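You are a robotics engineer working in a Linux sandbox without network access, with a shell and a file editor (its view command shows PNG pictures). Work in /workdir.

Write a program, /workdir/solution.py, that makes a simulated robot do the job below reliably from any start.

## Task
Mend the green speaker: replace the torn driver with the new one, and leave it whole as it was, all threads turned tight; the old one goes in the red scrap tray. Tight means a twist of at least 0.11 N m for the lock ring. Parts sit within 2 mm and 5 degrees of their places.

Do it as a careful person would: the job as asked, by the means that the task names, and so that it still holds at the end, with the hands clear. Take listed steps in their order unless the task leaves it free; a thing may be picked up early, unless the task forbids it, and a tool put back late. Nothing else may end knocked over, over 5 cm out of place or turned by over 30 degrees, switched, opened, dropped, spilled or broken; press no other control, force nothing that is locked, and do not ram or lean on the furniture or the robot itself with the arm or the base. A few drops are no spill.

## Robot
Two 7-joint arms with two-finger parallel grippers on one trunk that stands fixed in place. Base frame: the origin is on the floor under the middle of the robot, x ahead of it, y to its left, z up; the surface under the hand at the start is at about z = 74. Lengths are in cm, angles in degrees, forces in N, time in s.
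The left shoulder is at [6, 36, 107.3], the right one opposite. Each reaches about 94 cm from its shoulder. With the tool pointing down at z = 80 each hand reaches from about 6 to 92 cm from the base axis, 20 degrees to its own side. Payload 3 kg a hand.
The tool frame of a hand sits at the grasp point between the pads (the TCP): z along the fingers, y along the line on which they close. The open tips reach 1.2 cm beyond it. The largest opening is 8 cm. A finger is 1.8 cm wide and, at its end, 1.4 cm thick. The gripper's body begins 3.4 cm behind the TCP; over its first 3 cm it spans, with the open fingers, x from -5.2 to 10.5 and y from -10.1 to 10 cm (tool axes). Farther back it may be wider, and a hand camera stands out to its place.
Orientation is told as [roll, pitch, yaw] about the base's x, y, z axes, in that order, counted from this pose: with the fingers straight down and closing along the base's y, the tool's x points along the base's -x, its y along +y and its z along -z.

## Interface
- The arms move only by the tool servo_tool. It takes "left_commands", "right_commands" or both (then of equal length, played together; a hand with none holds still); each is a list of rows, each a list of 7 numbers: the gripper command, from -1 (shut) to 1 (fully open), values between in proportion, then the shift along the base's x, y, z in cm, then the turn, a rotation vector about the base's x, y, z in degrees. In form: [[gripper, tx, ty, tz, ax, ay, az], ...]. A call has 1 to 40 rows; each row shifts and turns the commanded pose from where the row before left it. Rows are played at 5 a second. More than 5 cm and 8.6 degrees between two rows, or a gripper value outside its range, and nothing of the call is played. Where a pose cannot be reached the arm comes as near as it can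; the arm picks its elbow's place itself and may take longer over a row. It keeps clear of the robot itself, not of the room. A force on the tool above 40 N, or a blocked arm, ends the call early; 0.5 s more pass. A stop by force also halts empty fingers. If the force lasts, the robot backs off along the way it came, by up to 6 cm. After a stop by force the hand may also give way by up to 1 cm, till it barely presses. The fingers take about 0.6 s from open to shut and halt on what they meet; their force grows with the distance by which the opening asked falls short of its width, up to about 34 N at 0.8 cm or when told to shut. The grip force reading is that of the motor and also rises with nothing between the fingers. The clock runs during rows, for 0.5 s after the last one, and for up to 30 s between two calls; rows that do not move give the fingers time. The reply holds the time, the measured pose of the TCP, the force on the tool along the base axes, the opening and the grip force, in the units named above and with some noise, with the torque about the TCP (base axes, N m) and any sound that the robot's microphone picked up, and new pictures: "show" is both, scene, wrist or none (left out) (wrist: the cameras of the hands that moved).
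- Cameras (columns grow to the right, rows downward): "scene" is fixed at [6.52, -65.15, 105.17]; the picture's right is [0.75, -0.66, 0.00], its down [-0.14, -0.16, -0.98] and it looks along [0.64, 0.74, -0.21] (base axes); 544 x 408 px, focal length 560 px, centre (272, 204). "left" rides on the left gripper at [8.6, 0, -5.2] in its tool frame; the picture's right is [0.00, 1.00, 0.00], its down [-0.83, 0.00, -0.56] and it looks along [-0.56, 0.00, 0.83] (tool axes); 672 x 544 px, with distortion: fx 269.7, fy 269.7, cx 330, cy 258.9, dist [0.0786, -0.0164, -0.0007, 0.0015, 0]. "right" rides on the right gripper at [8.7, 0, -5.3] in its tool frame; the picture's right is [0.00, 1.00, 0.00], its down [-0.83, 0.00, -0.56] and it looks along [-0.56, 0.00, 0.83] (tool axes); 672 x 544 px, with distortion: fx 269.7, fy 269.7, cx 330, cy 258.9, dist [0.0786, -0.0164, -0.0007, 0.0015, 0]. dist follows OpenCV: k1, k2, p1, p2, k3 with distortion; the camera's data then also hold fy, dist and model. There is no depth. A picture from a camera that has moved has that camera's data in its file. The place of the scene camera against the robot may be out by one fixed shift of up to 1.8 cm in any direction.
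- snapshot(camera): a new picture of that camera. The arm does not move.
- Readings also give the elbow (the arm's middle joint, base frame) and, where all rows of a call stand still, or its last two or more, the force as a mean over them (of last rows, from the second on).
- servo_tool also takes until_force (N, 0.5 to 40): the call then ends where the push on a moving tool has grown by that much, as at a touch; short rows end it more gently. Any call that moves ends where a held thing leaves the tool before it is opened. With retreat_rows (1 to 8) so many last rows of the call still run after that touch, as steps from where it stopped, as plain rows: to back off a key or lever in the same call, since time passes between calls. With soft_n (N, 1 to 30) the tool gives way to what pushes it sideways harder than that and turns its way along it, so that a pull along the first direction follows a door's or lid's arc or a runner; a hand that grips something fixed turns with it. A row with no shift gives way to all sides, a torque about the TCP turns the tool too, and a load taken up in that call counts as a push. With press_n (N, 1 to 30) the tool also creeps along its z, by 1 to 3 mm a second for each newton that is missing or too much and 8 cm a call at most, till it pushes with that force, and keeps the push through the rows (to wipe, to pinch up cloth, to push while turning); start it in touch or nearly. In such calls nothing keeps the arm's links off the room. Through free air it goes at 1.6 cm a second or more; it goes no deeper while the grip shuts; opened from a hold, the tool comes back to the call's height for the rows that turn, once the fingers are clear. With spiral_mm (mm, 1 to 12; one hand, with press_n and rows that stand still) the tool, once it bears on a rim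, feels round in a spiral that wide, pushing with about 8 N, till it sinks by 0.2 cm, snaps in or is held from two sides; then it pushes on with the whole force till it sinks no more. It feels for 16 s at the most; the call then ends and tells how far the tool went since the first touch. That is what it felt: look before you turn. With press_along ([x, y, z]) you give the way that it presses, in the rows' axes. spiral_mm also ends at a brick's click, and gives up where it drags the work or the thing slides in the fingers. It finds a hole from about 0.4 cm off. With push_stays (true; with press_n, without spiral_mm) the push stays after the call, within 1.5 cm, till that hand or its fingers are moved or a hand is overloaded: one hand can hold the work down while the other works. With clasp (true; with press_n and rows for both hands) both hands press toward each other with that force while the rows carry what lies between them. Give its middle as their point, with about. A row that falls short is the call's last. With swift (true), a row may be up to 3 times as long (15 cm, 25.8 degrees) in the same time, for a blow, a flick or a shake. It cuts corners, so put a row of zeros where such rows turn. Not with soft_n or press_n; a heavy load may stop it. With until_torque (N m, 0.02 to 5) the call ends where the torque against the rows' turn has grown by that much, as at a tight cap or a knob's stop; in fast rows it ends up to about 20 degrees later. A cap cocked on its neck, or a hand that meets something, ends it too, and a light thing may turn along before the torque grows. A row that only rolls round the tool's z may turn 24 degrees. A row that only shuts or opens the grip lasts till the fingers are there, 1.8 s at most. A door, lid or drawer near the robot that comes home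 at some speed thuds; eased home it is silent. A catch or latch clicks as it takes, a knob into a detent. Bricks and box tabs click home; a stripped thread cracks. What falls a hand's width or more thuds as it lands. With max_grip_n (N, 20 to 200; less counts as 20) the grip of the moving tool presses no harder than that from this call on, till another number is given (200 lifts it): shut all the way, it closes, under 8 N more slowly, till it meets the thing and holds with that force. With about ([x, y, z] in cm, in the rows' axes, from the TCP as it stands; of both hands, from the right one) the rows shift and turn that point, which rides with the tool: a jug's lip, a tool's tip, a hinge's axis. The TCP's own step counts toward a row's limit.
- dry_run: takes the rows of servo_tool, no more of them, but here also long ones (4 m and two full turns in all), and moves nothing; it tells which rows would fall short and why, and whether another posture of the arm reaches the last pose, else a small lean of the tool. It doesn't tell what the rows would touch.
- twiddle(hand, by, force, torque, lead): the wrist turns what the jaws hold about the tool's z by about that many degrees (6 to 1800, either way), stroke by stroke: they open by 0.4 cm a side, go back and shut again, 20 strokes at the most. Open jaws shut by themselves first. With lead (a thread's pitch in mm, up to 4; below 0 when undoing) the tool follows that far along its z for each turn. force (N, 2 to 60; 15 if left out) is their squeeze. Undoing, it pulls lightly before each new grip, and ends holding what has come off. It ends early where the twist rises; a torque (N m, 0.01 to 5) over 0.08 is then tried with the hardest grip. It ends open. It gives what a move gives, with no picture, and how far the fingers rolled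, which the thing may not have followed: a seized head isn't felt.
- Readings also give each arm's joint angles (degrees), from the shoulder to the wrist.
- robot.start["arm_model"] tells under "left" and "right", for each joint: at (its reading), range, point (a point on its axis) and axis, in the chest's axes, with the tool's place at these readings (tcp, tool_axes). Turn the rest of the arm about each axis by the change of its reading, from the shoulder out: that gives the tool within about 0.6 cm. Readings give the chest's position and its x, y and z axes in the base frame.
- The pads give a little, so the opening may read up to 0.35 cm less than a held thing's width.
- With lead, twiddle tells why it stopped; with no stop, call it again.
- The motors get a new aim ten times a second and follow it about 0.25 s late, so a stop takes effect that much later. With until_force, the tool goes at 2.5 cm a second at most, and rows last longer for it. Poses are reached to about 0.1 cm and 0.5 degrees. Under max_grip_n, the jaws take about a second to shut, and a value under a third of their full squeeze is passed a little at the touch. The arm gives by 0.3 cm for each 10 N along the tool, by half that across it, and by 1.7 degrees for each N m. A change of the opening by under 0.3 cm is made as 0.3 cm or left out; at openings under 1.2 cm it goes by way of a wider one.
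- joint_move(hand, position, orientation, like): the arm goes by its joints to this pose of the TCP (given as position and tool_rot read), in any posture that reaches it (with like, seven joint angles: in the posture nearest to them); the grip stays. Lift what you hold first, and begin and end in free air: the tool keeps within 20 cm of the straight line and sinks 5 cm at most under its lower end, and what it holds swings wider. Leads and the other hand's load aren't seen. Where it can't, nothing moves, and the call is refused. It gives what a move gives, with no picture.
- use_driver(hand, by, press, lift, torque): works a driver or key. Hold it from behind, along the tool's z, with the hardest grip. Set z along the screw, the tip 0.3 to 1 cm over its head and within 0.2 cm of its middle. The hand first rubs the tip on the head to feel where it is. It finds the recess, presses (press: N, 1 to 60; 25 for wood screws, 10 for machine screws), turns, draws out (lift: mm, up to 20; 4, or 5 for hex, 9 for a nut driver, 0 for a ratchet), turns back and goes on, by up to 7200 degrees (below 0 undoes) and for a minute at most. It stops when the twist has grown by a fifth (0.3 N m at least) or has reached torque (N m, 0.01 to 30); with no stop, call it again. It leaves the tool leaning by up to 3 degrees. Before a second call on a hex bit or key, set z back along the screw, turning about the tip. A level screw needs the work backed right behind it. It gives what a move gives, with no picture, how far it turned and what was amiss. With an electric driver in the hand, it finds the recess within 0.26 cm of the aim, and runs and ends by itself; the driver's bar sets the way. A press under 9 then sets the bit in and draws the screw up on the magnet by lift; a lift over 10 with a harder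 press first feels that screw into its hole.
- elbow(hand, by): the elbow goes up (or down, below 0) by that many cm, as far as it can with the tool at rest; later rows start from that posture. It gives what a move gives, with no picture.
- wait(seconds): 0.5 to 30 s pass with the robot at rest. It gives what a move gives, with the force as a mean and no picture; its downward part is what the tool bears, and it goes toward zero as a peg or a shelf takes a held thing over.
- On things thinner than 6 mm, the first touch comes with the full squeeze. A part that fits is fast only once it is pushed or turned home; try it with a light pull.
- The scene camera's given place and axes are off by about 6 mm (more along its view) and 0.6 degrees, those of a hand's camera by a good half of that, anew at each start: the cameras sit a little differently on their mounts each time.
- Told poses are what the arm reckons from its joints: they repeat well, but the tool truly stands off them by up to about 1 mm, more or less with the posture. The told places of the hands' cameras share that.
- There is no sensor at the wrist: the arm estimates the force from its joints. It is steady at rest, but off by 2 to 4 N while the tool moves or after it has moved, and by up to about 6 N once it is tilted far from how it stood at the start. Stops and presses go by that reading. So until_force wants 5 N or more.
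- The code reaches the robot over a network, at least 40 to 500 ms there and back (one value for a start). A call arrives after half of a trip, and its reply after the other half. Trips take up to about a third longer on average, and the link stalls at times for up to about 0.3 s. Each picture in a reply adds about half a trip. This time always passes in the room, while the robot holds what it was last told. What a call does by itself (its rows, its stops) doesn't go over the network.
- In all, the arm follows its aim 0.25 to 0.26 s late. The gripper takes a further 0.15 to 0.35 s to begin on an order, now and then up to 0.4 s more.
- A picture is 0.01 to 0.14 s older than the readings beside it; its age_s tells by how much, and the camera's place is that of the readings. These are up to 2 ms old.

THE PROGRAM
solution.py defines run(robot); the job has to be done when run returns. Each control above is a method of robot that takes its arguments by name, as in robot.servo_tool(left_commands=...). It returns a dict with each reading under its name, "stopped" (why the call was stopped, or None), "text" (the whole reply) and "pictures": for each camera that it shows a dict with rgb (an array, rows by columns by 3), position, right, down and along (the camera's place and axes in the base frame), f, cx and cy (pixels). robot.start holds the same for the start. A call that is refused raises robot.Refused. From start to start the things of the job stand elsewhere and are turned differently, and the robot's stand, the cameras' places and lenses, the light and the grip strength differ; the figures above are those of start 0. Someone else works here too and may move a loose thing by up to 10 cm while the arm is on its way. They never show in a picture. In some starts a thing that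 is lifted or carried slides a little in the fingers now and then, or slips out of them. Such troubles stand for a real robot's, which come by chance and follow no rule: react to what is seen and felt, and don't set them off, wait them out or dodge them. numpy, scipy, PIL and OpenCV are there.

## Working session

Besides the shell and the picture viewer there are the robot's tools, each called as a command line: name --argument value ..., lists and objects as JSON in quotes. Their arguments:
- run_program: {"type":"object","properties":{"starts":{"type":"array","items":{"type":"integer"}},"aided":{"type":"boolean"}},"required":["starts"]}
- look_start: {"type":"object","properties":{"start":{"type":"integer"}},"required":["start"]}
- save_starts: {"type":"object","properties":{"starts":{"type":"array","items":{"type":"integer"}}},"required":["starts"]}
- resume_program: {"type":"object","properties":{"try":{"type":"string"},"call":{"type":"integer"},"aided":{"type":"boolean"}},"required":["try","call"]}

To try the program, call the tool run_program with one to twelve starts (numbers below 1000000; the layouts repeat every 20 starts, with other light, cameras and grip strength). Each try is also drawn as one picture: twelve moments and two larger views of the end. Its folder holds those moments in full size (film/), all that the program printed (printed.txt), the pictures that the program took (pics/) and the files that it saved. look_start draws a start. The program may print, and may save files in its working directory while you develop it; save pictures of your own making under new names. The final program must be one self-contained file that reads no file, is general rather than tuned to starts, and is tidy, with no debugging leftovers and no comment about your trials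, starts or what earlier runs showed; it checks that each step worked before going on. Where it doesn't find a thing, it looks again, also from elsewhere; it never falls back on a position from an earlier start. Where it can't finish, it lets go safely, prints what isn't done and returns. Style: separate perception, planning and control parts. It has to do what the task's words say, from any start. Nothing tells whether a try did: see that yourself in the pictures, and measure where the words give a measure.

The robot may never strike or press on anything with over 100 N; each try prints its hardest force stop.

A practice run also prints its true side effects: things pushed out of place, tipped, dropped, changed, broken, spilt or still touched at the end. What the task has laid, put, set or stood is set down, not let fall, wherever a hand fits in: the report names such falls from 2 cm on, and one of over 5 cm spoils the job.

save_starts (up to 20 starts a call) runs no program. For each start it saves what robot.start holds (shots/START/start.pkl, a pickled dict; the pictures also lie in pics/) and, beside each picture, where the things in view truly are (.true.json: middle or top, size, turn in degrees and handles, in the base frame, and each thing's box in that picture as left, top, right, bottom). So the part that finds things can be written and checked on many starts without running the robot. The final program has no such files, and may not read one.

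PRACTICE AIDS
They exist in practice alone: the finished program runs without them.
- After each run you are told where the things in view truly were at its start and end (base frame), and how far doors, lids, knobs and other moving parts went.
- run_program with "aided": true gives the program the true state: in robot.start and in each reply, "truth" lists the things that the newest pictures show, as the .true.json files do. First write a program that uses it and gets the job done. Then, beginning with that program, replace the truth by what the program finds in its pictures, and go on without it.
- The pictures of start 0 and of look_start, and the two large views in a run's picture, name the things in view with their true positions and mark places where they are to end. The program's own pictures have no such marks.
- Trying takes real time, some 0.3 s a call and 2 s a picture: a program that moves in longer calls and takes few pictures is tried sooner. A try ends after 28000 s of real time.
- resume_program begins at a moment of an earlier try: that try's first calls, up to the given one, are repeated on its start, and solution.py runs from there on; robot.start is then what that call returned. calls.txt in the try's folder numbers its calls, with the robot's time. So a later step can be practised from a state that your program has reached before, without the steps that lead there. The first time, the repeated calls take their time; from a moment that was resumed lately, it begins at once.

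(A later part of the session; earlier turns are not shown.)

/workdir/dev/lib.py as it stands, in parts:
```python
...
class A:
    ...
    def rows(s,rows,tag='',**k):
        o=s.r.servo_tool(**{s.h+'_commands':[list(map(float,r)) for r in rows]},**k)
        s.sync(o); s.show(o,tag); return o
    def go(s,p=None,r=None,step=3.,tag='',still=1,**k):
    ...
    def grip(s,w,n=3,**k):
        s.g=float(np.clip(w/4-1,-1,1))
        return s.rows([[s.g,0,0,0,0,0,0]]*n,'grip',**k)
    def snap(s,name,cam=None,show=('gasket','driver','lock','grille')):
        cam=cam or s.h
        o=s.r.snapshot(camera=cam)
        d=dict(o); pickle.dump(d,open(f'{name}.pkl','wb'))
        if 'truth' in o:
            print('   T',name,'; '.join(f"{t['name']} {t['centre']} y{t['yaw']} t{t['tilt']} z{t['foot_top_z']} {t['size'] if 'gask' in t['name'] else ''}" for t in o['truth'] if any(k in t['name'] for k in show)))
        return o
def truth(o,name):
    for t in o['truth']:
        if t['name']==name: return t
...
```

View /workdir/view/a.png

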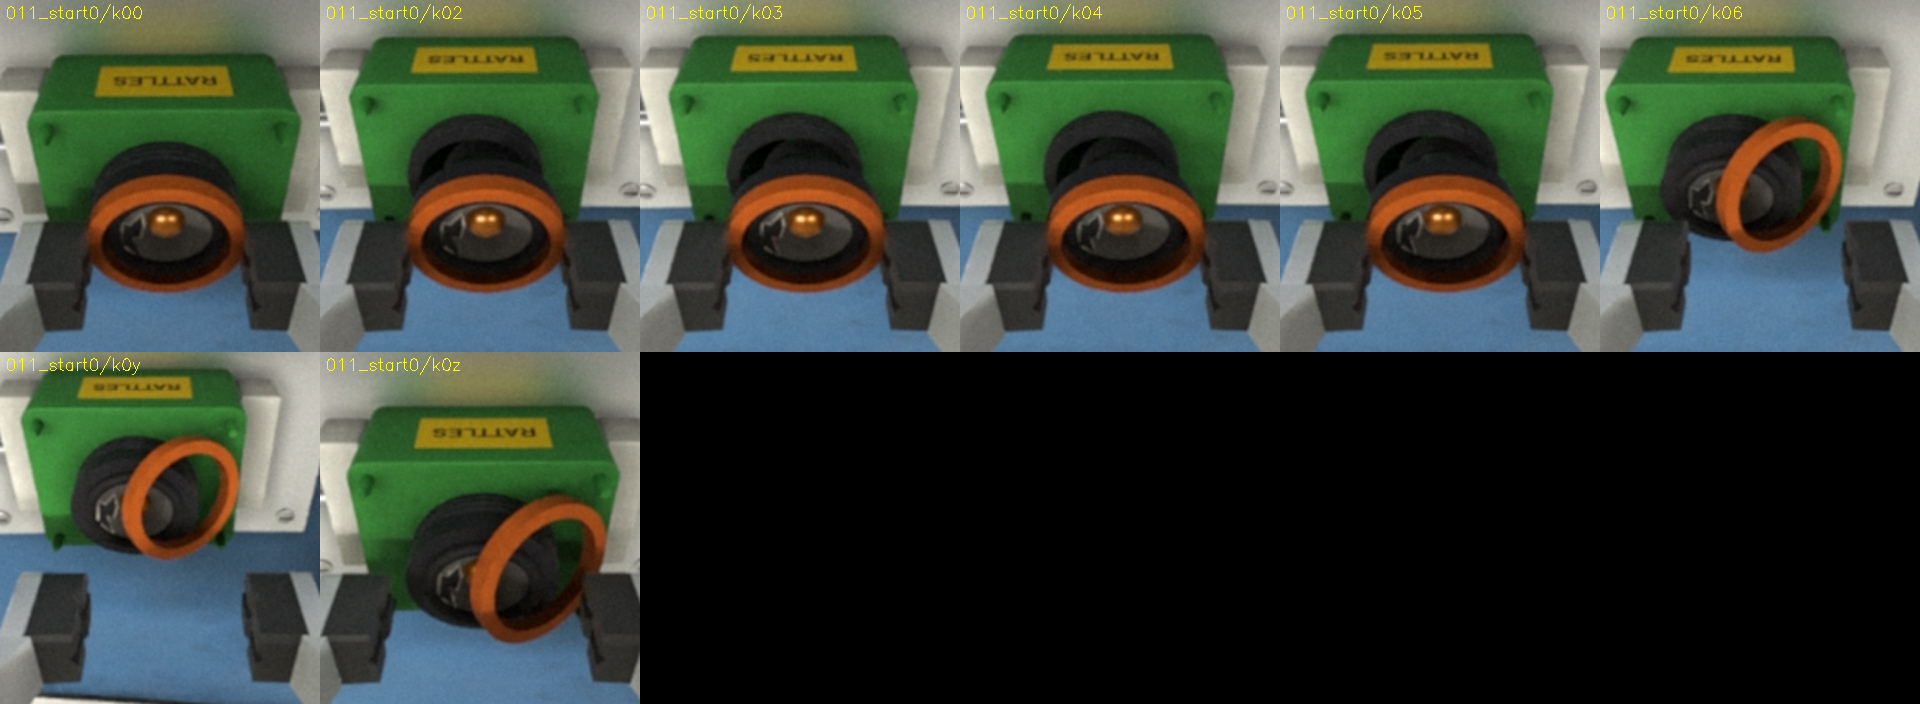

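```bash
cd /workdir; ls; ls dev runs; cat dev/lib.py; cat dev/e4.py
```

```text
dev
pics
runs
shots
solution.py
start0
view
dev:
e1.py
e2.py
e3.py
e4.py
e5.py
e6.py
lib.py
mont.py

runs:
002_start0
003_start0
004_start0
005_start0
006_start0
007_start0
008_start0
009_start0
010_start0
011_start0
import numpy as np, cv2, pickle
from scipy.spatial.transform import Rotation as Rot
R0=np.diag([-1.,1,-1])
def rpy(r): return Rot.from_euler('xyz',r,degrees=True)
class A:
    def __init__(s,robot,hand):
        s.r=robot; s.h=hand; s.g=1.0
        s.sync(robot.start)
    def show(s,o,tag=''):
        h=s.h
        print(tag,'t',o['time'],'p',o[h+'_position'],'r',np.round(s.e,1).tolist(),'F',o[h+'_force'],'M',o[h+'_moment'],'w',o[h+'_grip_width'],o[h+'_gripper_force'])
        ex=[l for l in o['text'].split('\n') if not l.startswith(('left_','right_','time','chest','stops so','right joints','left joints'))]
        if ex: print('     ',ex)
    def sync(s,o):
        s.last=o
        s.p=np.array(o[s.h+'_position'],float); e=np.array(o[s.h+'_tool_rot'],float)
        J=o[s.h+'_joint angles']
        guess=(25-J[6]) if s.h=='right' else (J[6]-25)
        e[2]+=360*np.round((guess-e[2])/360); s.e=e
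    def rows(s,rows,tag='',**k):
        o=s.r.servo_tool(**{s.h+'_commands':[list(map(float,r)) for r in rows]},**k)
        s.sync(o); s.show(o,tag); return o
    def go(s,p=None,r=None,step=3.,tag='',still=1,**k):
        p=s.p if p is None else np.array(p,float); e=s.e if r is None else np.array(r,float)
        d=p-s.p
        n=int(max(1,np.ceil(np.linalg.norm(d)/step),np.ceil(np.linalg.norm(e-s.e)/8)))
        Rs=[rpy(s.e+(e-s.e)*i/n) for i in range(n+1)]
        rows=[[s.g,*(d/n),*np.degrees((Rs[i+1]*Rs[i].inv()).as_rotvec())] for i in range(n)]+[[s.g,0,0,0,0,0,0]]*still
        while len(rows)>40:
            o=s.rows(rows[:40],tag,**k); rows=rows[40:]
            if o['stopped']: return o
        return s.rows(rows,tag or 'go',**k)
    def grip(s,w,n=3,**k):
        s.g=float(np.clip(w/4-1,-1,1))
        return s.rows([[s.g,0,0,0,0,0,0]]*n,'grip',**k)
    def snap(s,name,cam=None,show=('gasket','driver','lock','grille')):
        cam=cam or s.h
        o=s.r.snapshot(camera=cam)
        d=dict(o); pickle.dump(d,open(f'{name}.pkl','wb'))
        if 'truth' in o:
            print('   T',name,'; '.join(f"{t['name']} {t['centre']} y{t['yaw']} t{t['tilt']} z{t['foot_top_z']} {t['size'] if 'gask' in t['name'] else ''}" for t in o['truth'] if any(k in t['name'] for k in show)))
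        return o
def truth(o,name):
    for t in o['truth']:
        if t['name']==name: return t
def rotrows(R1,R2,d,g,step=3.):
    rv=np.degrees((R2*R1.inv()).as_rotvec()); d=np.array(d,float)
    n=int(max(1,np.ceil(np.linalg.norm(d)/step),np.ceil(np.linalg.norm(rv)/8)))
    return [[g,*(d/n),*(rv/n)]]*n
def goR(a,p,R,step=3.,**k):
    cur=rpy(a.last[a.h+'_tool_rot'])
    return a.rows(rotrows(cur,R,np.array(p)-a.p,a.g,step)+[[a.g,0,0,0,0,0,0]],'goR',**k)
def run(robot):
    a=A(robot,'right'); a.g=5.5/4-1
    g=np.array([64.5,-8,79])
    S=('gasket','torn')
    for k,(w,h) in enumerate([(3.7,1.2),(3.6,1.2),(3.7,0.6)]):
        a.go([g[0],g[1],80.28],[0,0,0],step=0.5)
        a.grip(4.3)
        a.grip(w); a.snap(f'k{k}0',show=S)
        a.go(a.p+[0,0,h],step=0.3)
        for i in range(7):
            o=a.rows([[a.g,0,0.15,0,0,0,0]]+[[a.g,0,0,0,0,0,0]]*2); 
            if i>0: o=a.snap(f'k{k}{i+1}',show=S)
            if truth(o,'torn driver')['centre'][2]<78.05: break
        a.go(a.p+[0,0,1.5]);  a.snap(f'k{k}y',show=S)
        a.go([g[0],g[1],a.p[2]]); 
        a.go([g[0],g[1],80.28],step=0.3); a.grip(4.6); o=a.snap(f'k{k}z',show=S)
        if abs(truth(o,'orange gasket')['centre'][2]-79.2)>0.05: break
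```

```bash
cd /workdir; cut -c1-330 runs/011_start0/printed.txt | head -30; echo; cat runs/005_start0/calls.txt | sed -n 55,80p | cut -c1-200; echo; cat dev/e5.py; echo ----; cat dev/e6.py
```

```text
go t 162.0 p [64.51, -7.98, 80.27] r [0.4, 0.1, 0.0] F [0.5, 0.4, 0.1] M [0.05, 0.36, -0.08] w 5.55 0.0
grip t 163.7 p [64.5, -7.97, 80.27] r [0.4, 0.1, 0.0] F [0.3, 0.3, 0.1] M [0.06, 0.35, -0.07] w 4.33 0.0
grip t 165.2 p [64.51, -7.97, 80.27] r [0.4, 0.1, 0.0] F [0.3, 0.5, 0.2] M [0.05, 0.35, -0.08] w 3.69 31.7
      ['stopped in row 3 (right hand): the held thing left the tool; the commanded pose is now the measured one']
   T k00 orange gasket [64.5, -8.0, 79.2] y-90.0 t0 z[79.0, 79.4] [3.8, 3.8, 0.4]; torn driver [64.5, -8.0, 77.9] y-90.0 t0 z[76.6, 79.3] 
go t 167.4 p [64.5, -7.98, 81.45] r [0.4, 0.1, 0.0] F [-1.6, 1.8, -0.7] M [-0.06, 0.04, -0.1] w 3.69 31.8
 t 168.8 p [64.48, -7.84, 81.47] r [0.4, 0.1, 0.0] F [-1.4, 1.8, -1.3] M [0.02, -0.1, -0.17] w 3.69 32.2
 t 170.1 p [64.46, -7.73, 81.45] r [0.3, 0.1, 0.0] F [-1.3, 0.5, -0.7] M [0.08, -0.13, -0.16] w 3.69 31.8
   T k02 orange gasket [64.5, -7.7, 80.4] y-90.0 t0 z[80.2, 80.6] [3.8, 3.8, 0.4]; torn driver [64.5, -7.7, 79.1] y-90.0 t0 z[77.8, 80.4] 
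 t 171.7 p [64.5, -7.71, 81.46] r [0.2, 0.1, -0.1] F [-1.4, -3.3, -1.2] M [0.11, -0.09, -0.15] w 3.69 32.4
   T k03 orange gasket [64.5, -7.7, 80.4] y-90.0 t0 z[80.2, 80.6] [3.8, 3.8, 0.4]; torn driver [64.5, -7.7, 79.1] y-90.0 t0 z[77.8, 80.5] 
 t 173.4 p [64.53, -7.6, 81.55] r [0.1, 0.1, -0.1] F [-2.1, -6.4, 0.4] M [0.12, -0.24, -0.14] w 3.69 31.9
   T k04 orange gasket [64.5, -7.6, 80.5] y-90.0 t0 z[80.3, 80.7] [3.8, 3.8, 0.4]; torn driver [64.5, -7.7, 79.2] y-90.0 t2 z[77.8, 80.5] 
 t 175.0 p [64.54, -7.58, 81.57] r [0.0, 0.1, -0.1] F [-3.1, -8.0, 1.7] M [0.09, -0.21, -0.15] w 3.69 31.8
   T k05 orange gasket [64.5, -7.6, 80.5] y-90.0 t0 z[80.3, 80.7] [3.8, 3.8, 0.4]; torn driver [64.5, -7.7, 79.2] y-90.0 t2 z[77.7, 80.6] 
 t 177.1 p [64.48, -7.1, 81.47] r [0.4, 0.0, 0.1] F [0.3, 0.6, -0.6] M [0.04, 0.2, 0.13] w 3.76 0.0
   T k06 orange gasket [64.1, -6.6, 79.0] y-90.0 t34 z[77.6, 80.4] [3.8, 3.8, 0.4]; torn driver [64.5, -8.0, 77.9] y-91.0 t0 z[76.6, 79.2] 
go t 178.6 p [64.48, -7.13, 82.96] r [0.4, 0.0, 0.1] F [0.0, 1.4, 0.8] M [-0.14, 0.17, -0.13] w 3.76 0.0
   T k0y orange gasket [64.1, -6.5, 79.0] y-91.0 t33 z[77.6, 80.4] [3.8, 3.8, 0.4]; torn driver [64.5, -8.0, 77.9] y-91.0 t0 z[76.6, 79.2] 
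go t 180.0 p [64.53, -7.96, 83.02] r [0.4, 0.0, 0.1] F [-0.9, 1.7, -0.2] M [-0.24, 0.18, -0.05] w 3.76 0.1
go t 182.9 p [64.48, -7.94, 80.32] r [0.4, 0.0, 0.1] F [0.4, 1.4, 0.6] M [-0.13, 0.15, -0.26] w 3.76 0.1
grip t 184.4 p [64.48, -7.95, 80.32] r [0.4, 0.0, 0.1] F [0.5, 1.4, 0.5] M [-0.12, 0.16, -0.26] w 4.64 0.1
   T k0z orange gasket [64.1, -6.5, 79.0] y-91.0 t33 z[77.6, 80.4] [3.8, 3.8, 0.4]; torn driver [64.5, -8.0, 77.9] y-91.0 t0 z[76.6, 79.2] 

55 138.9 s snapshot
56 141.1 s servo_tool
57 142.8 s servo_tool
58 145.2 s servo_tool
59 145.4 s snapshot
60 147.3 s servo_tool
61 149.0 s servo_tool
62 151.1 s servo_tool
63 151.3 s snapshot
64 153.2 s servo_tool
65 153.4 s snapshot
66 154.8 s servo_tool
67 155.0 s snapshot
68 157.0 s servo_tool
69 158.7 s servo_tool
70 160.5 s servo_tool
71 160.7 s snapshot

def run(robot):
    a=A(robot,'right'); a.g=5.5/4-1
    l=A(robot,'left')
    g=np.array([64.5,-8,79])
    S=('gasket','torn')
    a.go([g[0],g[1],80.3],[0,0,0],step=0.5)
    a.grip(4.3)
    a.grip(3.0); a.snap(f'k0',show=S)
    a.go(a.p+[0,0,3],step=0.5)
    a.go([56,-8,95])
    l.sync(a.last)
    l.go([56,25,100],[0,0,-90]); print(l.last['left_joint angles'])
    R=Rot.from_euler('x',-90,degrees=True)*Rot.from_euler('z',-90,degrees=True)
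    zc=95-1.1-0.2-2.0
    goR(l,[56,10,zc],R); print(l.last['left_joint angles'])
    l.snap('l1',show=S)
    goR(l,[56,-3,zc],R); l.snap('l2',show=S)
    l.grip(5)
    goR(l,[56,-8.3,zc],R,step=1); l.snap('l3',show=S); print(l.last['left_joint angles'])
    l.grip(0,max_grip_n=25); l.snap('l4',show=S)
    a.sync(l.last); a.snap('r4',show=S); a.snap('sc','scene',show=S)
    for i in range(8):
        o=a.rows([[a.g,0,0,0.1,0,0,0]]+[[a.g,0,0,0,0,0,0]]*3); l.sync(o); l.show(o,'   L'); l.snap(f'p{i}',show=S)
    a.go(a.p+[0,0,2]); l.snap('pz',show=S)
----
def run(robot):
    a=A(robot,'right'); l=A(robot,'left'); l.g=-1
    S=('gasket','torn')
    p0=a.p.copy()
    for k,(dz,w) in enumerate([(-0.1,3.0),(-0.2,3.0),(-0.35,3.0)]):
        a.grip(4.4)
        a.go(p0+[0,0,dz],step=0.3); 
        a.grip(w); l.snap(f'l{k}',show=S)
        for i in range(12):
            o=a.rows([[a.g,0,0,0.1,0,0,0]]+[[a.g,0,0,0,0,0,0]]*2); print('        LF',o['left_force'],o['left_position'])
            if i%2: a.snap(f'p{k}_{i}',show=S)
            if o['right_gripper_force']<3: break
        else: break
```

```bash
cd /workdir; python3 - <<'E'
s=open('dev/lib.py').read()
s=s.replace("""        print(tag,'t',o['time'],'p',o[h+'_position'],'r',np.round(s.e,1).tolist(),'F',o[h+'_force'],'M',o[h+'_moment'],'w',o[h+'_grip_width'],o[h+'_gripper_force'])
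""","""        if not (QUIET[0] and not o['stopped']): print(tag,o[h+'_position'],np.round(s.e,1).tolist(),'F',o[h+'_force'],'w',o[h+'_grip_width'],o[h+'_gripper_force'])
""").replace("R0=np.diag","QUIET=[0]\nR0=np.diag").replace("""f"{t['name']} {t['centre']} y{t['yaw']} t{t['tilt']} z{t['foot_top_z']} {t['size'] if 'gask' in t['name'] else ''}\"""","""f"{t['name'][:8]} {t['centre']} t{t['tilt']} z{t['foot_top_z']} {t['size'][:2] if 'gask' in t['name'] else ''}\"""")
open('dev/lib.py','w').write(s)
E
cat > dev/e7.py <<'E'
def run(robot):
    a=A(robot,'right'); a.g=5.5/4-1
    g=np.array([64.5,-8,79])
    S=('gasket','torn')
    for k,(w,h) in enumerate([(3.6,1.0),(3.7,1.0),(3.5,0.6)]):
        a.go([g[0],g[1],80.37],[0,0,0],step=0.5)
        a.grip(4.3)
        a.grip(w); a.snap(f'k{k}0',show=S)
        a.go(a.p+[0,0,h],step=0.3)
        for i in range(8):
            o=a.rows([[a.g,0,0.15,0,0,0,0]]+[[a.g,0,0,0,0,0,0]]*2); 
            if i>0: o=a.snap(f'k{k}{i+1}',show=S)
            if truth(o,'torn driver')['centre'][2]<78.05: break
        a.go(a.p+[0,0,1.5]);  o=a.snap(f'k{k}y',show=S)
        if truth(o,'orange gasket')['centre'][2]<80: break
        a.go([g[0],g[1],a.p[2]]); 
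        a.go([g[0],g[1],80.37],step=0.3); a.grip(4.6); o=a.snap(f'k{k}z',show=S)
        if abs(truth(o,'orange gasket')['centre'][2]-79.2)>0.05: break
E
cat dev/lib.py dev/e7.py > solution.py
```

```text
(no output)
```

resume_program --try "005_start0" --call 71 --aided true

```text
start 0: the program ran to its end; ended at 179 s after 18 calls; force stops 0; side effects: none; picture: runs/012_start0/film.png
truly, at the start (base frame, cm): new driver middle [56.7, -23.8, 75.3], turned 48.0 degrees; green grille middle [64.5, -8.0, 79.0], turned -90.0 degrees; scrap top [72.5, 9.0, 74.4], turned -90.0 degrees; red plug middle [63.0, 15.6, 74.5], turned -180.0 degrees; red scrap tray middle [72.5, 9.0, 75.5], turned -90.0 degrees; red plug middle [59.0, 16.0, 74.5], turned -180.0 degrees; red plug middle [55.0, 15.2, 74.5], turned -180.0 degrees; red audio lead middle [63.0, 31.0, 74.2]; red audio lead middle [59.0, 31.4, 74.2]; red audio lead middle [55.0, 30.6, 74.2]; leaflet middle [96.9, 3.0, 87.3], turned -100.0 degrees; red plug middle [63.0, 46.4, 74.5], turned 0.0 degrees; red plug middle [59.0, 46.8, 74.5], turned 0.0 degrees; red plug middle [55.0, 46.0, 74.5], turned 0.0 degrees
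truly, at the end (base frame, cm): new driver middle [56.7, -23.8, 75.3], turned 48.0 degrees; orange gasket middle [63.9, -6.5, 79.0], turned -83.0 degrees; lock ring middle [68.6, -24.0, 74.8], turned 89.0 degrees; green grille middle [51.6, -8.0, 75.1], turned -90.0 degrees; torn driver middle [64.5, -8.0, 77.9], turned -89.0 degrees; scrap top [72.5, 9.0, 74.4], turned -90.0 degrees; red scrap tray middle [72.5, 9.0, 75.5], turned -90.0 degrees; red plug middle [63.0, 15.6, 74.5], turned -180.0 degrees; red plug middle [59.0, 16.0, 74.5], turned -180.0 degrees; red plug middle [55.0, 15.2, 74.5], turned -180.0 degrees; red audio lead middle [63.0, 31.0, 74.2]; red audio lead middle [59.0, 31.4, 74.2]; leaflet middle [96.9, 3.0, 87.3], turned -100.0 degrees; red audio lead middle [55.0, 30.6, 74.2]; red plug middle [63.0, 46.4, 74.5], turned 0.0 degrees; red plug middle [59.0, 46.8, 74.5], turned 0.0 degrees
go [64.5, -7.98, 80.31] [0.4, 0.1, 0.0] F [-0.2, 0.7, -0.2] w 5.55 0.0
grip [64.5, -7.98, 80.31] [0.3, 0.1, 0.0] F [-0.4, 0.6, -0.1] w 4.33 0.0
grip [64.5, -7.98, 80.31] [0.4, 0.1, 0.0] F [-0.3, 0.7, -0.1] w 3.72 6.7
   T k00 orange g [64.5, -8.0, 79.2] t0 z[79.0, 79.4] [3.8, 3.8]; torn dri [64.5, -8.0, 77.9] t0 z[76.6, 79.3] 
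go [64.49, -7.98, 81.31] [0.4, 0.1, 0.0] F [-0.1, 1.9, -3.1] w 3.72 7.5
 [64.5, -7.83, 81.33] [0.4, 0.1, 0.0] F [0.2, 1.1, -0.1] w 3.72 6.9
 [64.57, -7.75, 81.34] [0.2, 0.0, -0.1] F [1.2, -2.0, -0.9] w 3.72 7.2
   T k02 orange g [64.6, -7.7, 80.2] t0 z[80.0, 80.4] [3.8, 3.8]; torn dri [64.6, -7.7, 78.9] t0 z[77.6, 80.3] 
 [64.59, -7.67, 81.38] [0.1, 0.1, 0.0] F [0.9, -3.1, -1.5] w 3.72 6.6
   T k03 orange g [64.6, -7.7, 80.3] t0 z[80.0, 80.5] [3.8, 3.8]; torn dri [64.6, -7.7, 79.0] t1 z[77.6, 80.3] 
 [64.57, -7.63, 81.42] [0.0, 0.1, -0.1] F [0.2, -6.7, -0.6] w 3.72 7.0
   T k04 orange g [64.6, -7.6, 80.3] t1 z[80.1, 80.6] [3.8, 3.8]; torn dri [64.6, -7.7, 79.0] t2 z[77.6, 80.4] 
 [64.61, -7.52, 81.47] [-0.1, 0.1, -0.1] F [-0.9, -9.3, 0.9] w 3.76 7.4
   T k05 orange g [64.6, -7.5, 80.4] t3 z[80.1, 80.8] [3.8, 3.8]; torn dri [64.5, -7.7, 79.1] t6 z[77.5, 80.6] 
 [64.52, -7.07, 81.39] [0.3, 0.2, 0.0] F [1.3, 0.8, -1.4] w 2.62 0.0
      ['stopped in row 3 (right hand): the held thing left the tool; the commanded pose is now the measured one']
   T k06 orange g [64.0, -6.6, 79.0] t36 z[77.5, 80.4] [3.8, 3.8]; torn dri [64.5, -8.0, 77.9] t0 z[76.6, 79.2] 
go [64.52, -7.11, 82.86] [0.3, 0.3, 0.0] F [0.0, -0.2, -1.2] w 3.65 0.0
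   T k0y orange g [63.9, -6.5, 79.0] t32 z[77.5, 80.4] [3.8, 3.8]; torn dri [64.5, -8.0, 77.9] t0 z[76.6, 79.2]
```

```bash
cd /workdir; cat > dev/e7.py <<'E'
def run(robot):
    a=A(robot,'right'); a.g=5.5/4-1
    g=np.array([64.5,-8,79])
    S=('gasket','torn')
    for k,(w,h) in enumerate([(3.73,0.1),(3.65,0.1),(3.6,0.4)]):
        a.go([g[0],g[1],80.40],[0,0,0],step=0.5)
        a.grip(4.3)
        a.grip(w); a.snap(f'k{k}0',show=S)
        a.go(a.p+[0,0,h],step=0.3)
        piv=a.p+[0,-1.9,-1.3]
        for i in range(8):
            o=a.rows([[a.g,0,0,0,1.5,0,0]]*2+[[a.g,0,0,0,0,0,0]]*1,about=list(map(float,piv-a.p))); 
            if i>0: o=a.snap(f'k{k}{i+1}',show=S)
            if i>1 and truth(o,'torn driver')['tilt']<1: break
        a.go(a.p+[0,0,1.5]);  o=a.snap(f'k{k}y',show=S)
        if truth(o,'orange gasket')['centre'][2]<80: break
        a.go([g[0],g[1],a.p[2]],[0,0,0]); o=a.snap(f'k{k}yy',show=S)
        a.go([g[0],g[1],80.40],step=0.3); a.grip(4.6); o=a.snap(f'k{k}z',show=S)
        if abs(truth(o,'orange gasket')['centre'][2]-79.2)>0.05: break
E
cat dev/lib.py dev/e7.py > solution.py
```

```text
(no output)
```

resume_program --try "005_start0" --call 71 --aided true

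```text
start 0: the program ran to its end; ended at 173 s after 12 calls; force stops 0; side effects: none; picture: runs/013_start0/film.png
truly, at the start (base frame, cm): new driver middle [56.7, -23.8, 75.3], turned 48.0 degrees; green grille middle [64.5, -8.0, 79.0], turned -90.0 degrees; scrap top [72.5, 9.0, 74.4], turned -90.0 degrees; red plug middle [63.0, 15.6, 74.5], turned -180.0 degrees; red scrap tray middle [72.5, 9.0, 75.5], turned -90.0 degrees; red plug middle [59.0, 16.0, 74.5], turned -180.0 degrees; red plug middle [55.0, 15.2, 74.5], turned -180.0 degrees; red audio lead middle [63.0, 31.0, 74.2]; red audio lead middle [59.0, 31.4, 74.2]; red audio lead middle [55.0, 30.6, 74.2]; leaflet middle [96.9, 3.0, 87.3], turned -100.0 degrees; red plug middle [63.0, 46.4, 74.5], turned 0.0 degrees; red plug middle [59.0, 46.8, 74.5], turned 0.0 degrees; red plug middle [55.0, 46.0, 74.5], turned 0.0 degrees
truly, at the end (base frame, cm): new driver middle [56.7, -23.8, 75.3], turned 48.0 degrees; orange gasket middle [64.5, -7.9, 79.2], turned -90.0 degrees; lock ring middle [68.6, -24.0, 74.8], turned 89.0 degrees; green grille middle [51.6, -8.0, 75.1], turned -90.0 degrees; torn driver middle [64.5, -7.9, 77.9], turned -90.0 degrees; scrap top [72.5, 9.0, 74.4], turned -90.0 degrees; red scrap tray middle [72.5, 9.0, 75.5], turned -90.0 degrees; red plug middle [63.0, 15.6, 74.5], turned -180.0 degrees; red plug middle [59.0, 16.0, 74.5], turned -180.0 degrees; red plug middle [55.0, 15.2, 74.5], turned -180.0 degrees; red audio lead middle [63.0, 31.0, 74.2]; red audio lead middle [59.0, 31.4, 74.2]; red audio lead middle [55.0, 30.6, 74.2]; leaflet middle [96.9, 3.0, 87.3], turned -100.0 degrees; red plug middle [63.0, 46.4, 74.5], turned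 0.0 degrees; red plug middle [59.0, 46.8, 74.5], turned 0.0 degrees
go [64.51, -8.0, 80.43] [0.4, 0.0, 0.0] F [0.4, 0.4, 0.0] w 5.55 0.0
grip [64.51, -8.0, 80.43] [0.4, 0.0, 0.0] F [0.2, 0.3, 0.0] w 4.33 0.1
grip [64.51, -8.0, 80.43] [0.3, 0.0, 0.0] F [0.2, 0.4, 0.0] w 3.76 1.3
   T k00 orange g [64.5, -8.0, 79.2] t0 z[79.0, 79.4] [3.8, 3.8]; torn dri [64.5, -8.0, 77.9] t0 z[76.6, 79.3] 
go [64.51, -8.0, 80.43] [0.3, 0.0, 0.0] F [0.2, 0.5, 0.1] w 3.76 1.9
 [64.51, -8.02, 80.57] [3.2, 0.0, 0.1] F [-2.1, 0.2, -0.9] w 3.72 0.1
 [64.53, -8.11, 80.68] [6.1, -0.1, 0.1] F [-0.1, 0.2, 0.1] w 3.72 0.1
   T k02 orange g [64.5, -7.9, 79.2] t0 z[79.0, 79.4] [3.8, 3.8]; torn dri [64.5, -7.9, 77.9] t0 z[76.6, 79.2] 
 [64.52, -8.18, 80.76] [9.4, 0.1, 0.0] F [0.0, -1.6, -2.4] w 3.72 0.0
   T k03 orange g [64.5, -7.9, 79.2] t0 z[79.0, 79.4] [3.8, 3.8]; torn dri [64.5, -7.9, 77.9] t0 z[76.6, 79.2] 
go [64.57, -8.21, 82.27] [9.4, 0.1, 0.0] F [0.8, -0.1, -1.0] w 3.72 0.0
   T k0y orange g [64.5, -7.9, 79.2] t0 z[79.0, 79.4] [3.8, 3.8]; torn dri [64.5, -7.9, 77.9] t0 z[76.6, 79.2]
```

```bash
cd /workdir; sed -i 's/\[(3.73,0.1),(3.65,0.1),(3.6,0.4)\]/[(3.65,0.2),(3.6,0.2),(3.5,0.4)]/; s/80.40/80.32/g' dev/e7.py; cat dev/lib.py dev/e7.py > solution.py
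```

```text
(no output)
```

resume_program --try "005_start0" --call 71 --aided true

```text
start 0: the program ran to its end; ended at 178 s after 18 calls; force stops 0; side effects: none; picture: runs/014_start0/film.png
truly, at the start (base frame, cm): new driver middle [56.7, -23.8, 75.3], turned 48.0 degrees; green grille middle [64.5, -8.0, 79.0], turned -90.0 degrees; scrap top [72.5, 9.0, 74.4], turned -90.0 degrees; red plug middle [63.0, 15.6, 74.5], turned -180.0 degrees; red scrap tray middle [72.5, 9.0, 75.5], turned -90.0 degrees; red plug middle [59.0, 16.0, 74.5], turned -180.0 degrees; red plug middle [55.0, 15.2, 74.5], turned -180.0 degrees; red audio lead middle [63.0, 31.0, 74.2]; red audio lead middle [59.0, 31.4, 74.2]; red audio lead middle [55.0, 30.6, 74.2]; leaflet middle [96.9, 3.0, 87.3], turned -100.0 degrees; red plug middle [63.0, 46.4, 74.5], turned 0.0 degrees; red plug middle [59.0, 46.8, 74.5], turned 0.0 degrees; red plug middle [55.0, 46.0, 74.5], turned 0.0 degrees
truly, at the end (base frame, cm): new driver middle [56.7, -23.8, 75.3], turned 48.0 degrees; orange gasket middle [64.5, -7.9, 79.2], turned -91.0 degrees; lock ring middle [68.6, -24.0, 74.8], turned 89.0 degrees; green grille middle [51.6, -8.0, 75.1], turned -90.0 degrees; torn driver middle [64.5, -7.9, 77.9], turned -90.0 degrees; scrap top [72.5, 9.0, 74.4], turned -90.0 degrees; red scrap tray middle [72.5, 9.0, 75.5], turned -90.0 degrees; red plug middle [63.0, 15.6, 74.5], turned -180.0 degrees; red plug middle [59.0, 16.0, 74.5], turned -180.0 degrees; red plug middle [55.0, 15.2, 74.5], turned -180.0 degrees; red audio lead middle [63.0, 31.0, 74.2]; red audio lead middle [59.0, 31.4, 74.2]; red audio lead middle [55.0, 30.6, 74.2]; leaflet middle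 [96.9, 3.0, 87.3], turned -100.0 degrees; red plug middle [63.0, 46.4, 74.5], turned 0.0 degrees; red plug middle [59.0, 46.8, 74.5], turned 0.0 degrees
go [64.5, -7.98, 80.32] [0.4, 0.0, 0.0] F [0.1, 0.6, -0.1] w 5.55 0.0
grip [64.5, -7.98, 80.32] [0.3, 0.0, 0.0] F [-0.1, 0.5, -0.1] w 4.33 0.0
grip [64.5, -7.98, 80.32] [0.4, 0.0, 0.0] F [-0.1, 0.7, -0.1] w 3.76 3.6
   T k00 orange g [64.5, -8.0, 79.2] t0 z[79.0, 79.4] [3.8, 3.8]; torn dri [64.5, -8.0, 77.9] t0 z[76.6, 79.3] 
go [64.49, -7.99, 80.5] [0.4, 0.0, 0.0] F [0.2, 0.8, -1.9] w 3.76 4.4
 [64.52, -8.05, 80.63] [3.3, 0.0, 0.0] F [-2.5, 0.1, -1.7] w 3.76 4.3
 [64.52, -8.14, 80.72] [6.2, -0.1, 0.0] F [-0.4, 1.4, 0.5] w 3.76 4.2
   T k02 orange g [64.5, -8.0, 79.6] t6 z[79.2, 80.0] [3.8, 3.8]; torn dri [64.5, -7.9, 78.3] t6 z[76.8, 79.8] 
 [64.52, -8.22, 80.77] [9.1, -0.2, 0.0] F [0.2, -0.8, -2.5] w 3.76 4.1
   T k03 orange g [64.5, -8.0, 79.7] t9 z[79.1, 80.2] [3.8, 3.8]; torn dri [64.5, -7.9, 78.4] t9 z[76.8, 80.0] 
 [64.57, -8.28, 80.92] [12.2, 0.0, -0.1] F [1.4, -1.5, -2.4] w 3.76 4.3
   T k04 orange g [64.6, -8.0, 79.8] t11 z[79.2, 80.4] [3.8, 3.8]; torn dri [64.5, -7.8, 78.5] t11 z[76.8, 80.2] 
 [64.53, -8.4, 80.93] [15.1, -0.1, -0.1] F [-0.6, -1.0, -0.1] w 3.76 4.5
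   T k05 orange g [64.6, -8.0, 79.8] t13 z[79.1, 80.5] [3.8, 3.8]; torn dri [64.5, -7.8, 78.5] t13 z[76.8, 80.3] 
 [64.55, -8.52, 81.0] [17.7, 0.0, -0.1] F [1.6, 0.8, 0.7] w 3.65 0.0
      ['stopped in row 2 (right hand): the held thing left the tool; the commanded pose is now the measured one']
   T k06 orange g [64.5, -7.9, 79.2] t0 z[79.0, 79.4] [3.8, 3.8]; torn dri [64.5, -7.9, 77.9] t0 z[76.6, 79.2] 
go [64.55, -8.52, 82.47] [17.7, 0.0, -0.1] F [-1.4, 0.7, -1.6] w 3.65 0.0
   T k0y orange g [64.5, -7.9, 79.2] t0 z[79.0, 79.4] [3.8, 3.8]; torn dri [64.5, -7.9, 77.9] t0 z[76.6, 79.2]
```

```bash
cd /workdir; cut -c1-250 runs/009_start0/printed.txt | tail -32;  cut -c1-250 runs/010_start0/printed.txt | head -40
```

```text
grip t 185.8 p [56.04, -8.24, 91.72] r [-3.0, -90.0, -87.0] F [0.5, 1.3, 1.3] M [0.2, 0.1, 0.43] w 2.77 20.2
   T l4 orange gasket [56.0, -8.0, 93.8] y-90.0 t1 z[93.6, 94.1] [3.8, 3.8, 0.4]; torn driver [56.1, -8.0, 92.5] y-90.0 t1 z[91.2, 93.9] 
   T r4 orange gasket [56.0, -8.0, 93.8] y-90.0 t1 z[93.6, 94.1] [3.8, 3.8, 0.4]; torn driver [56.1, -8.0, 92.5] y-90.0 t1 z[91.2, 93.9] 
   T sc orange gasket [56.0, -8.0, 93.8] y-90.0 t1 z[93.6, 94.1] [3.8, 3.8, 0.4]; torn driver [56.1, -8.0, 92.5] y-90.0 t1 z[91.2, 93.9] 
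 t 188.2 p [56.03, -8.0, 95.0] r [0.4, 0.0, 0.0] F [0.8, 2.0, -2.9] M [0.01, 0.09, 0.05] w 3.69 26.9
   L t 188.2 p [56.04, -8.25, 91.78] r [8.4, -90.0, -98.4] F [0.2, 1.1, 3.5] M [0.19, 0.06, 0.39] w 2.77 20.0
   T p0 orange gasket [56.0, -8.0, 93.9] y-90.0 t1 z[93.6, 94.1] [3.8, 3.8, 0.4]; torn driver [56.1, -8.0, 92.6] y-90.0 t1 z[91.2, 93.9] 
 t 190.1 p [56.04, -8.02, 95.05] r [0.3, 0.0, 0.0] F [0.6, 0.6, -4.5] M [0.22, 0.1, 0.03] w 3.69 26.8
   L t 190.1 p [56.05, -8.25, 91.83] r [21.8, -90.0, -111.9] F [0.1, 1.3, 5.1] M [0.18, 0.05, 0.4] w 2.77 20.0
   T p1 orange gasket [56.0, -8.0, 93.9] y-90.0 t1 z[93.7, 94.2] [3.8, 3.8, 0.4]; torn driver [56.1, -8.0, 92.6] y-90.0 t1 z[91.3, 94.0] 
 t 191.5 p [56.06, -7.98, 95.38] r [0.4, 0.0, 0.0] F [1.6, 0.7, -1.2] M [0.14, 0.27, -0.08] w 2.89 0.1
      ['stopped in row 3 (right hand): the held thing left the tool; the commanded pose is now the measured one']
   L t 191.5 p [56.02, -8.24, 91.62] r [-11.9, -89.8, -78.1] F [0.5, 0.9, 1.4] M [0.14, 0.08, 0.4] w 2.77 19.7
      ['stopped in row 3 (right hand): the held thing left the tool; the commanded pose is now the measured one']
   T p2 orange gasket [56.1, -7.9, 93.9] y-91.0 t2 z[93.5, 94.2] [3.8, 3.8, 0.4]; torn driver [56.1, -8.0, 92.5] y-90.0 t1 z[91.1, 93.8] 
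 t 193.4 p [56.05, -8.0, 95.43] r [0.4, 0.0, 0.0] F [1.6, 0.8, -1.1] M [0.01, 0.29, 0.02] w 2.89 0.0
   L t 193.4 p [56.04, -8.25, 91.57] r [-1.3, -90.0, -88.7] F [0.0, 0.7, 1.7] M [0.27, 0.1, 0.44] w 2.77 19.6
   T p3 orange gasket [56.1, -7.9, 93.8] y-91.0 t2 z[93.4, 94.1] [3.8, 3.8, 0.4]; torn driver [56.1, -8.0, 92.4] y-90.0 t1 z[91.0, 93.7] 
 t 195.2 p [56.06, -7.99, 95.52] r [0.4, 0.0, 0.0] F [-0.7, 0.9, -0.7] M [-0.06, 0.04, 0.1] w 2.89 0.1
   L t 195.2 p [56.04, -8.25, 91.57] r [-1.3, -90.0, -88.7] F [-0.1, 0.6, 1.8] M [0.29, 0.08, 0.47] w 2.77 20.4
   T p4 orange gasket [56.1, -7.9, 93.8] y-91.0 t2 z[93.4, 94.1] [3.8, 3.8, 0.4]; torn driver [56.1, -8.0, 92.4] y-90.0 t1 z[91.0, 93.7] 
 t 197.1 p [56.05, -7.99, 95.62] r [0.4, 0.0, 0.0] F [-0.4, 1.4, 0.7] M [-0.06, 0.14, 0.12] w 2.89 0.0
   L t 197.1 p [56.04, -8.25, 91.57] r [-1.2, -90.0, -88.8] F [-0.2, 0.6, 1.9] M [0.31, 0.08, 0.48] w 2.77 20.2
   T p5 orange gasket [56.1, -7.9, 93.8] y-91.0 t2 z[93.4, 94.1] [3.8, 3.8, 0.4]; torn driver [56.1, -8.0, 92.4] y-90.0 t1 z[91.0, 93.7] 
 t 198.9 p [56.05, -7.98, 95.72] r [0.4, 0.0, 0.0] F [0.9, 0.7, 0.0] M [0.03, 0.21, 0.04] w 2.89 0.0
   L t 198.9 p [56.04, -8.25, 91.57] r [-1.3, -90.0, -88.7] F [0.0, 0.6, 1.7] M [0.27, 0.08, 0.45] w 2.77 20.5
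   T p6 orange gasket [56.1, -7.9, 93.8] y-91.0 t2 z[93.4, 94.1] [3.8, 3.8, 0.4]; torn driver [56.1, -8.0, 92.4] y-90.0 t1 z[91.0, 93.7] 
 t 200.7 p [56.05, -7.99, 95.82] r [0.4, 0.1, 0.0] F [2.1, 0.4, -0.6] M [0.03, 0.24, 0.09] w 2.89 0.0
   L t 200.7 p [56.04, -8.25, 91.57] r [-1.3, -90.0, -88.7] F [-0.1, 0.6, 1.8] M [0.3, 0.08, 0.46] w 2.77 20.1
   T p7 orange gasket [56.1, -7.9, 93.8] y-91.0 t2 z[93.4, 94.1] [3.8, 3.8, 0.4]; torn driver [56.1, -8.0, 92.4] y-90.0 t1 z[91.0, 93.7] 
go t 202.1 p [56.07, -7.98, 97.91] r [0.4, 0.0, 0.0] F [-0.6, -0.6, -1.9] M [0.14, 0.24, 0.0] w 2.89 0.2
   T pz orange gasket [56.1, -7.9, 93.8] y-91.0 t2 z[93.4, 94.1] [3.8, 3.8, 0.4]; torn driver [56.1, -8.0, 92.4] y-90.0 t1 z[91.0, 93.7] 
grip t 188.7 p [56.04, -8.08, 94.95] r [0.4, 0.1, -0.1] F [-0.8, -1.1, -1.2] M [-0.02, -0.03, 0.07] w 4.33 0.1
go t 189.8 p [56.05, -8.04, 94.94] r [0.4, 0.1, -0.1] F [-0.8, -1.5, -1.2] M [-0.03, -0.02, 0.08] w 4.33 0.0
grip t 191.5 p [56.05, -7.91, 94.93] r [0.4, 0.1, -0.1] F [-1.3, 0.9, -0.6] M [-0.12, -0.04, 0.05] w 3.69 26.3
   T l0 orange gasket [56.1, -7.9, 93.8] y-89.0 t1 z[93.5, 94.0] [3.8, 3.8, 0.4]; torn driver [56.1, -7.9, 92.5] y-90.0 t1 z[91.1, 93.9] 
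 t 193.2 p [56.04, -7.92, 94.97] r [0.4, 0.1, -0.1] F [-0.4, 1.3, -1.5] M [-0.15, 0.0, 0.06] w 3.69 26.7
        LF [0.6, 2.1, 1.9] [56.06, -8.22, 91.69]
 t 194.5 p [56.01, -7.95, 95.01] r [0.4, 0.1, -0.1] F [-0.3, 0.5, -3.3] M [-0.02, -0.12, -0.06] w 3.69 27.1
        LF [0.0, 1.6, 2.6] [56.07, -8.23, 91.75]
   T p0_1 orange gasket [56.1, -7.9, 93.9] y-89.0 t1 z[93.6, 94.1] [3.8, 3.8, 0.4]; torn driver [56.1, -7.9, 92.6] y-90.0 t1 z[91.2, 93.9] 
 t 196.0 p [56.04, -7.93, 95.23] r [0.4, 0.0, -0.1] F [-0.4, 0.4, -0.1] M [0.04, -0.3, -0.01] w 2.93 1.3
      ['stopped in row 3 (right hand): the held thing left the tool; the commanded pose is now the measured one']
        LF [0.0, 0.6, 1.5] [56.05, -8.24, 91.7]
grip t 197.7 p [56.04, -7.97, 95.22] r [0.5, 0.1, -0.1] F [0.0, -2.6, -0.9] M [0.12, -0.21, -0.05] w 4.37 0.0
go t 199.1 p [56.04, -7.99, 94.94] r [0.8, 0.0, -0.1] F [-0.5, -2.7, 4.4] M [0.25, -0.19, 0.04] w 4.37 0.1
grip t 200.6 p [56.04, -7.96, 94.83] r [0.4, -0.1, -0.1] F [1.2, -0.4, 2.9] M [0.13, 0.07, -0.06] w 3.0 0.6
   T l1 orange gasket [56.0, -7.9, 94.0] y-92.0 t2 z[93.7, 94.3] [3.8, 3.8, 0.4]; torn driver [56.0, -7.9, 92.5] y-91.0 t3 z[91.1, 93.9] 
 t 202.2 p [56.04, -7.97, 94.84] r [0.4, -0.1, -0.1] F [1.2, -0.2, 1.5] M [0.1, 0.08, -0.05] w 2.96 0.6
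        LF [0.6, 0.4, 2.0] [56.03, -8.25, 91.68]
grip t 203.7 p [56.08, -8.08, 94.82] r [0.5, -0.1, -0.2] F [1.4, -2.4, -0.6] M [0.25, 0.21, -0.09] w 4.33 0.1
go t 204.8 p [56.04, -7.99, 94.69] r [0.7, -0.1, -0.3] F [0.4, -4.1, 1.9] M [0.49, 0.07, -0.07] w 4.33 0.0
grip t 206.5 p [56.0, -7.92, 94.79] r [0.5, 0.1, -0.3] F [0.1, -1.9, 1.0] M [0.27, -0.03, 0.01] w 3.69 26.8
   T l2 orange gasket [56.0, -7.9, 93.8] y-92.0 t2 z[93.6, 94.1] [3.8, 3.8, 0.4]; torn driver [56.0, -7.9, 92.5] y-91.0 t3 z[91.0, 93.9] 
 t 208.1 p [56.01, -7.94, 94.84] r [0.5, 0.1, -0.3] F [0.1, -1.5, -0.8] M [0.26, 0.04, -0.04] w 3.69 27.2
        LF [-0.1, 2.0, 1.6] [56.05, -8.23, 91.69]
 t 209.4 p [56.0, -7.93, 94.82] r [0.5, 0.2, -0.3] F [0.3, -1.3, -1.1] M [0.25, 0.08, -0.04] w 3.69 26.7
        LF [-0.2, 1.9, 1.6] [56.05, -8.22, 91.67]
   T p2_1 orange gasket [56.0, -7.9, 93.9] y-92.0 t2 z[93.6, 94.2] [3.8, 3.8, 0.4]; torn driver [56.0, -7.9, 92.5] y-91.0 t3 z[91.1, 93.9] 
 t 211.2 p [55.93, -7.87, 94.93] r [0.4, 0.2, -0.3] F [-0.2, -0.4, -0.4] M [0.16, 0.08, 0.0] w 2.93 1.9
      ['stopped in row 3 (right hand): the held thing left the tool; the commanded pose is now the measured one']
        LF [0.1, 1.6, 1.6] [56.06, -8.21, 91.68]
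```

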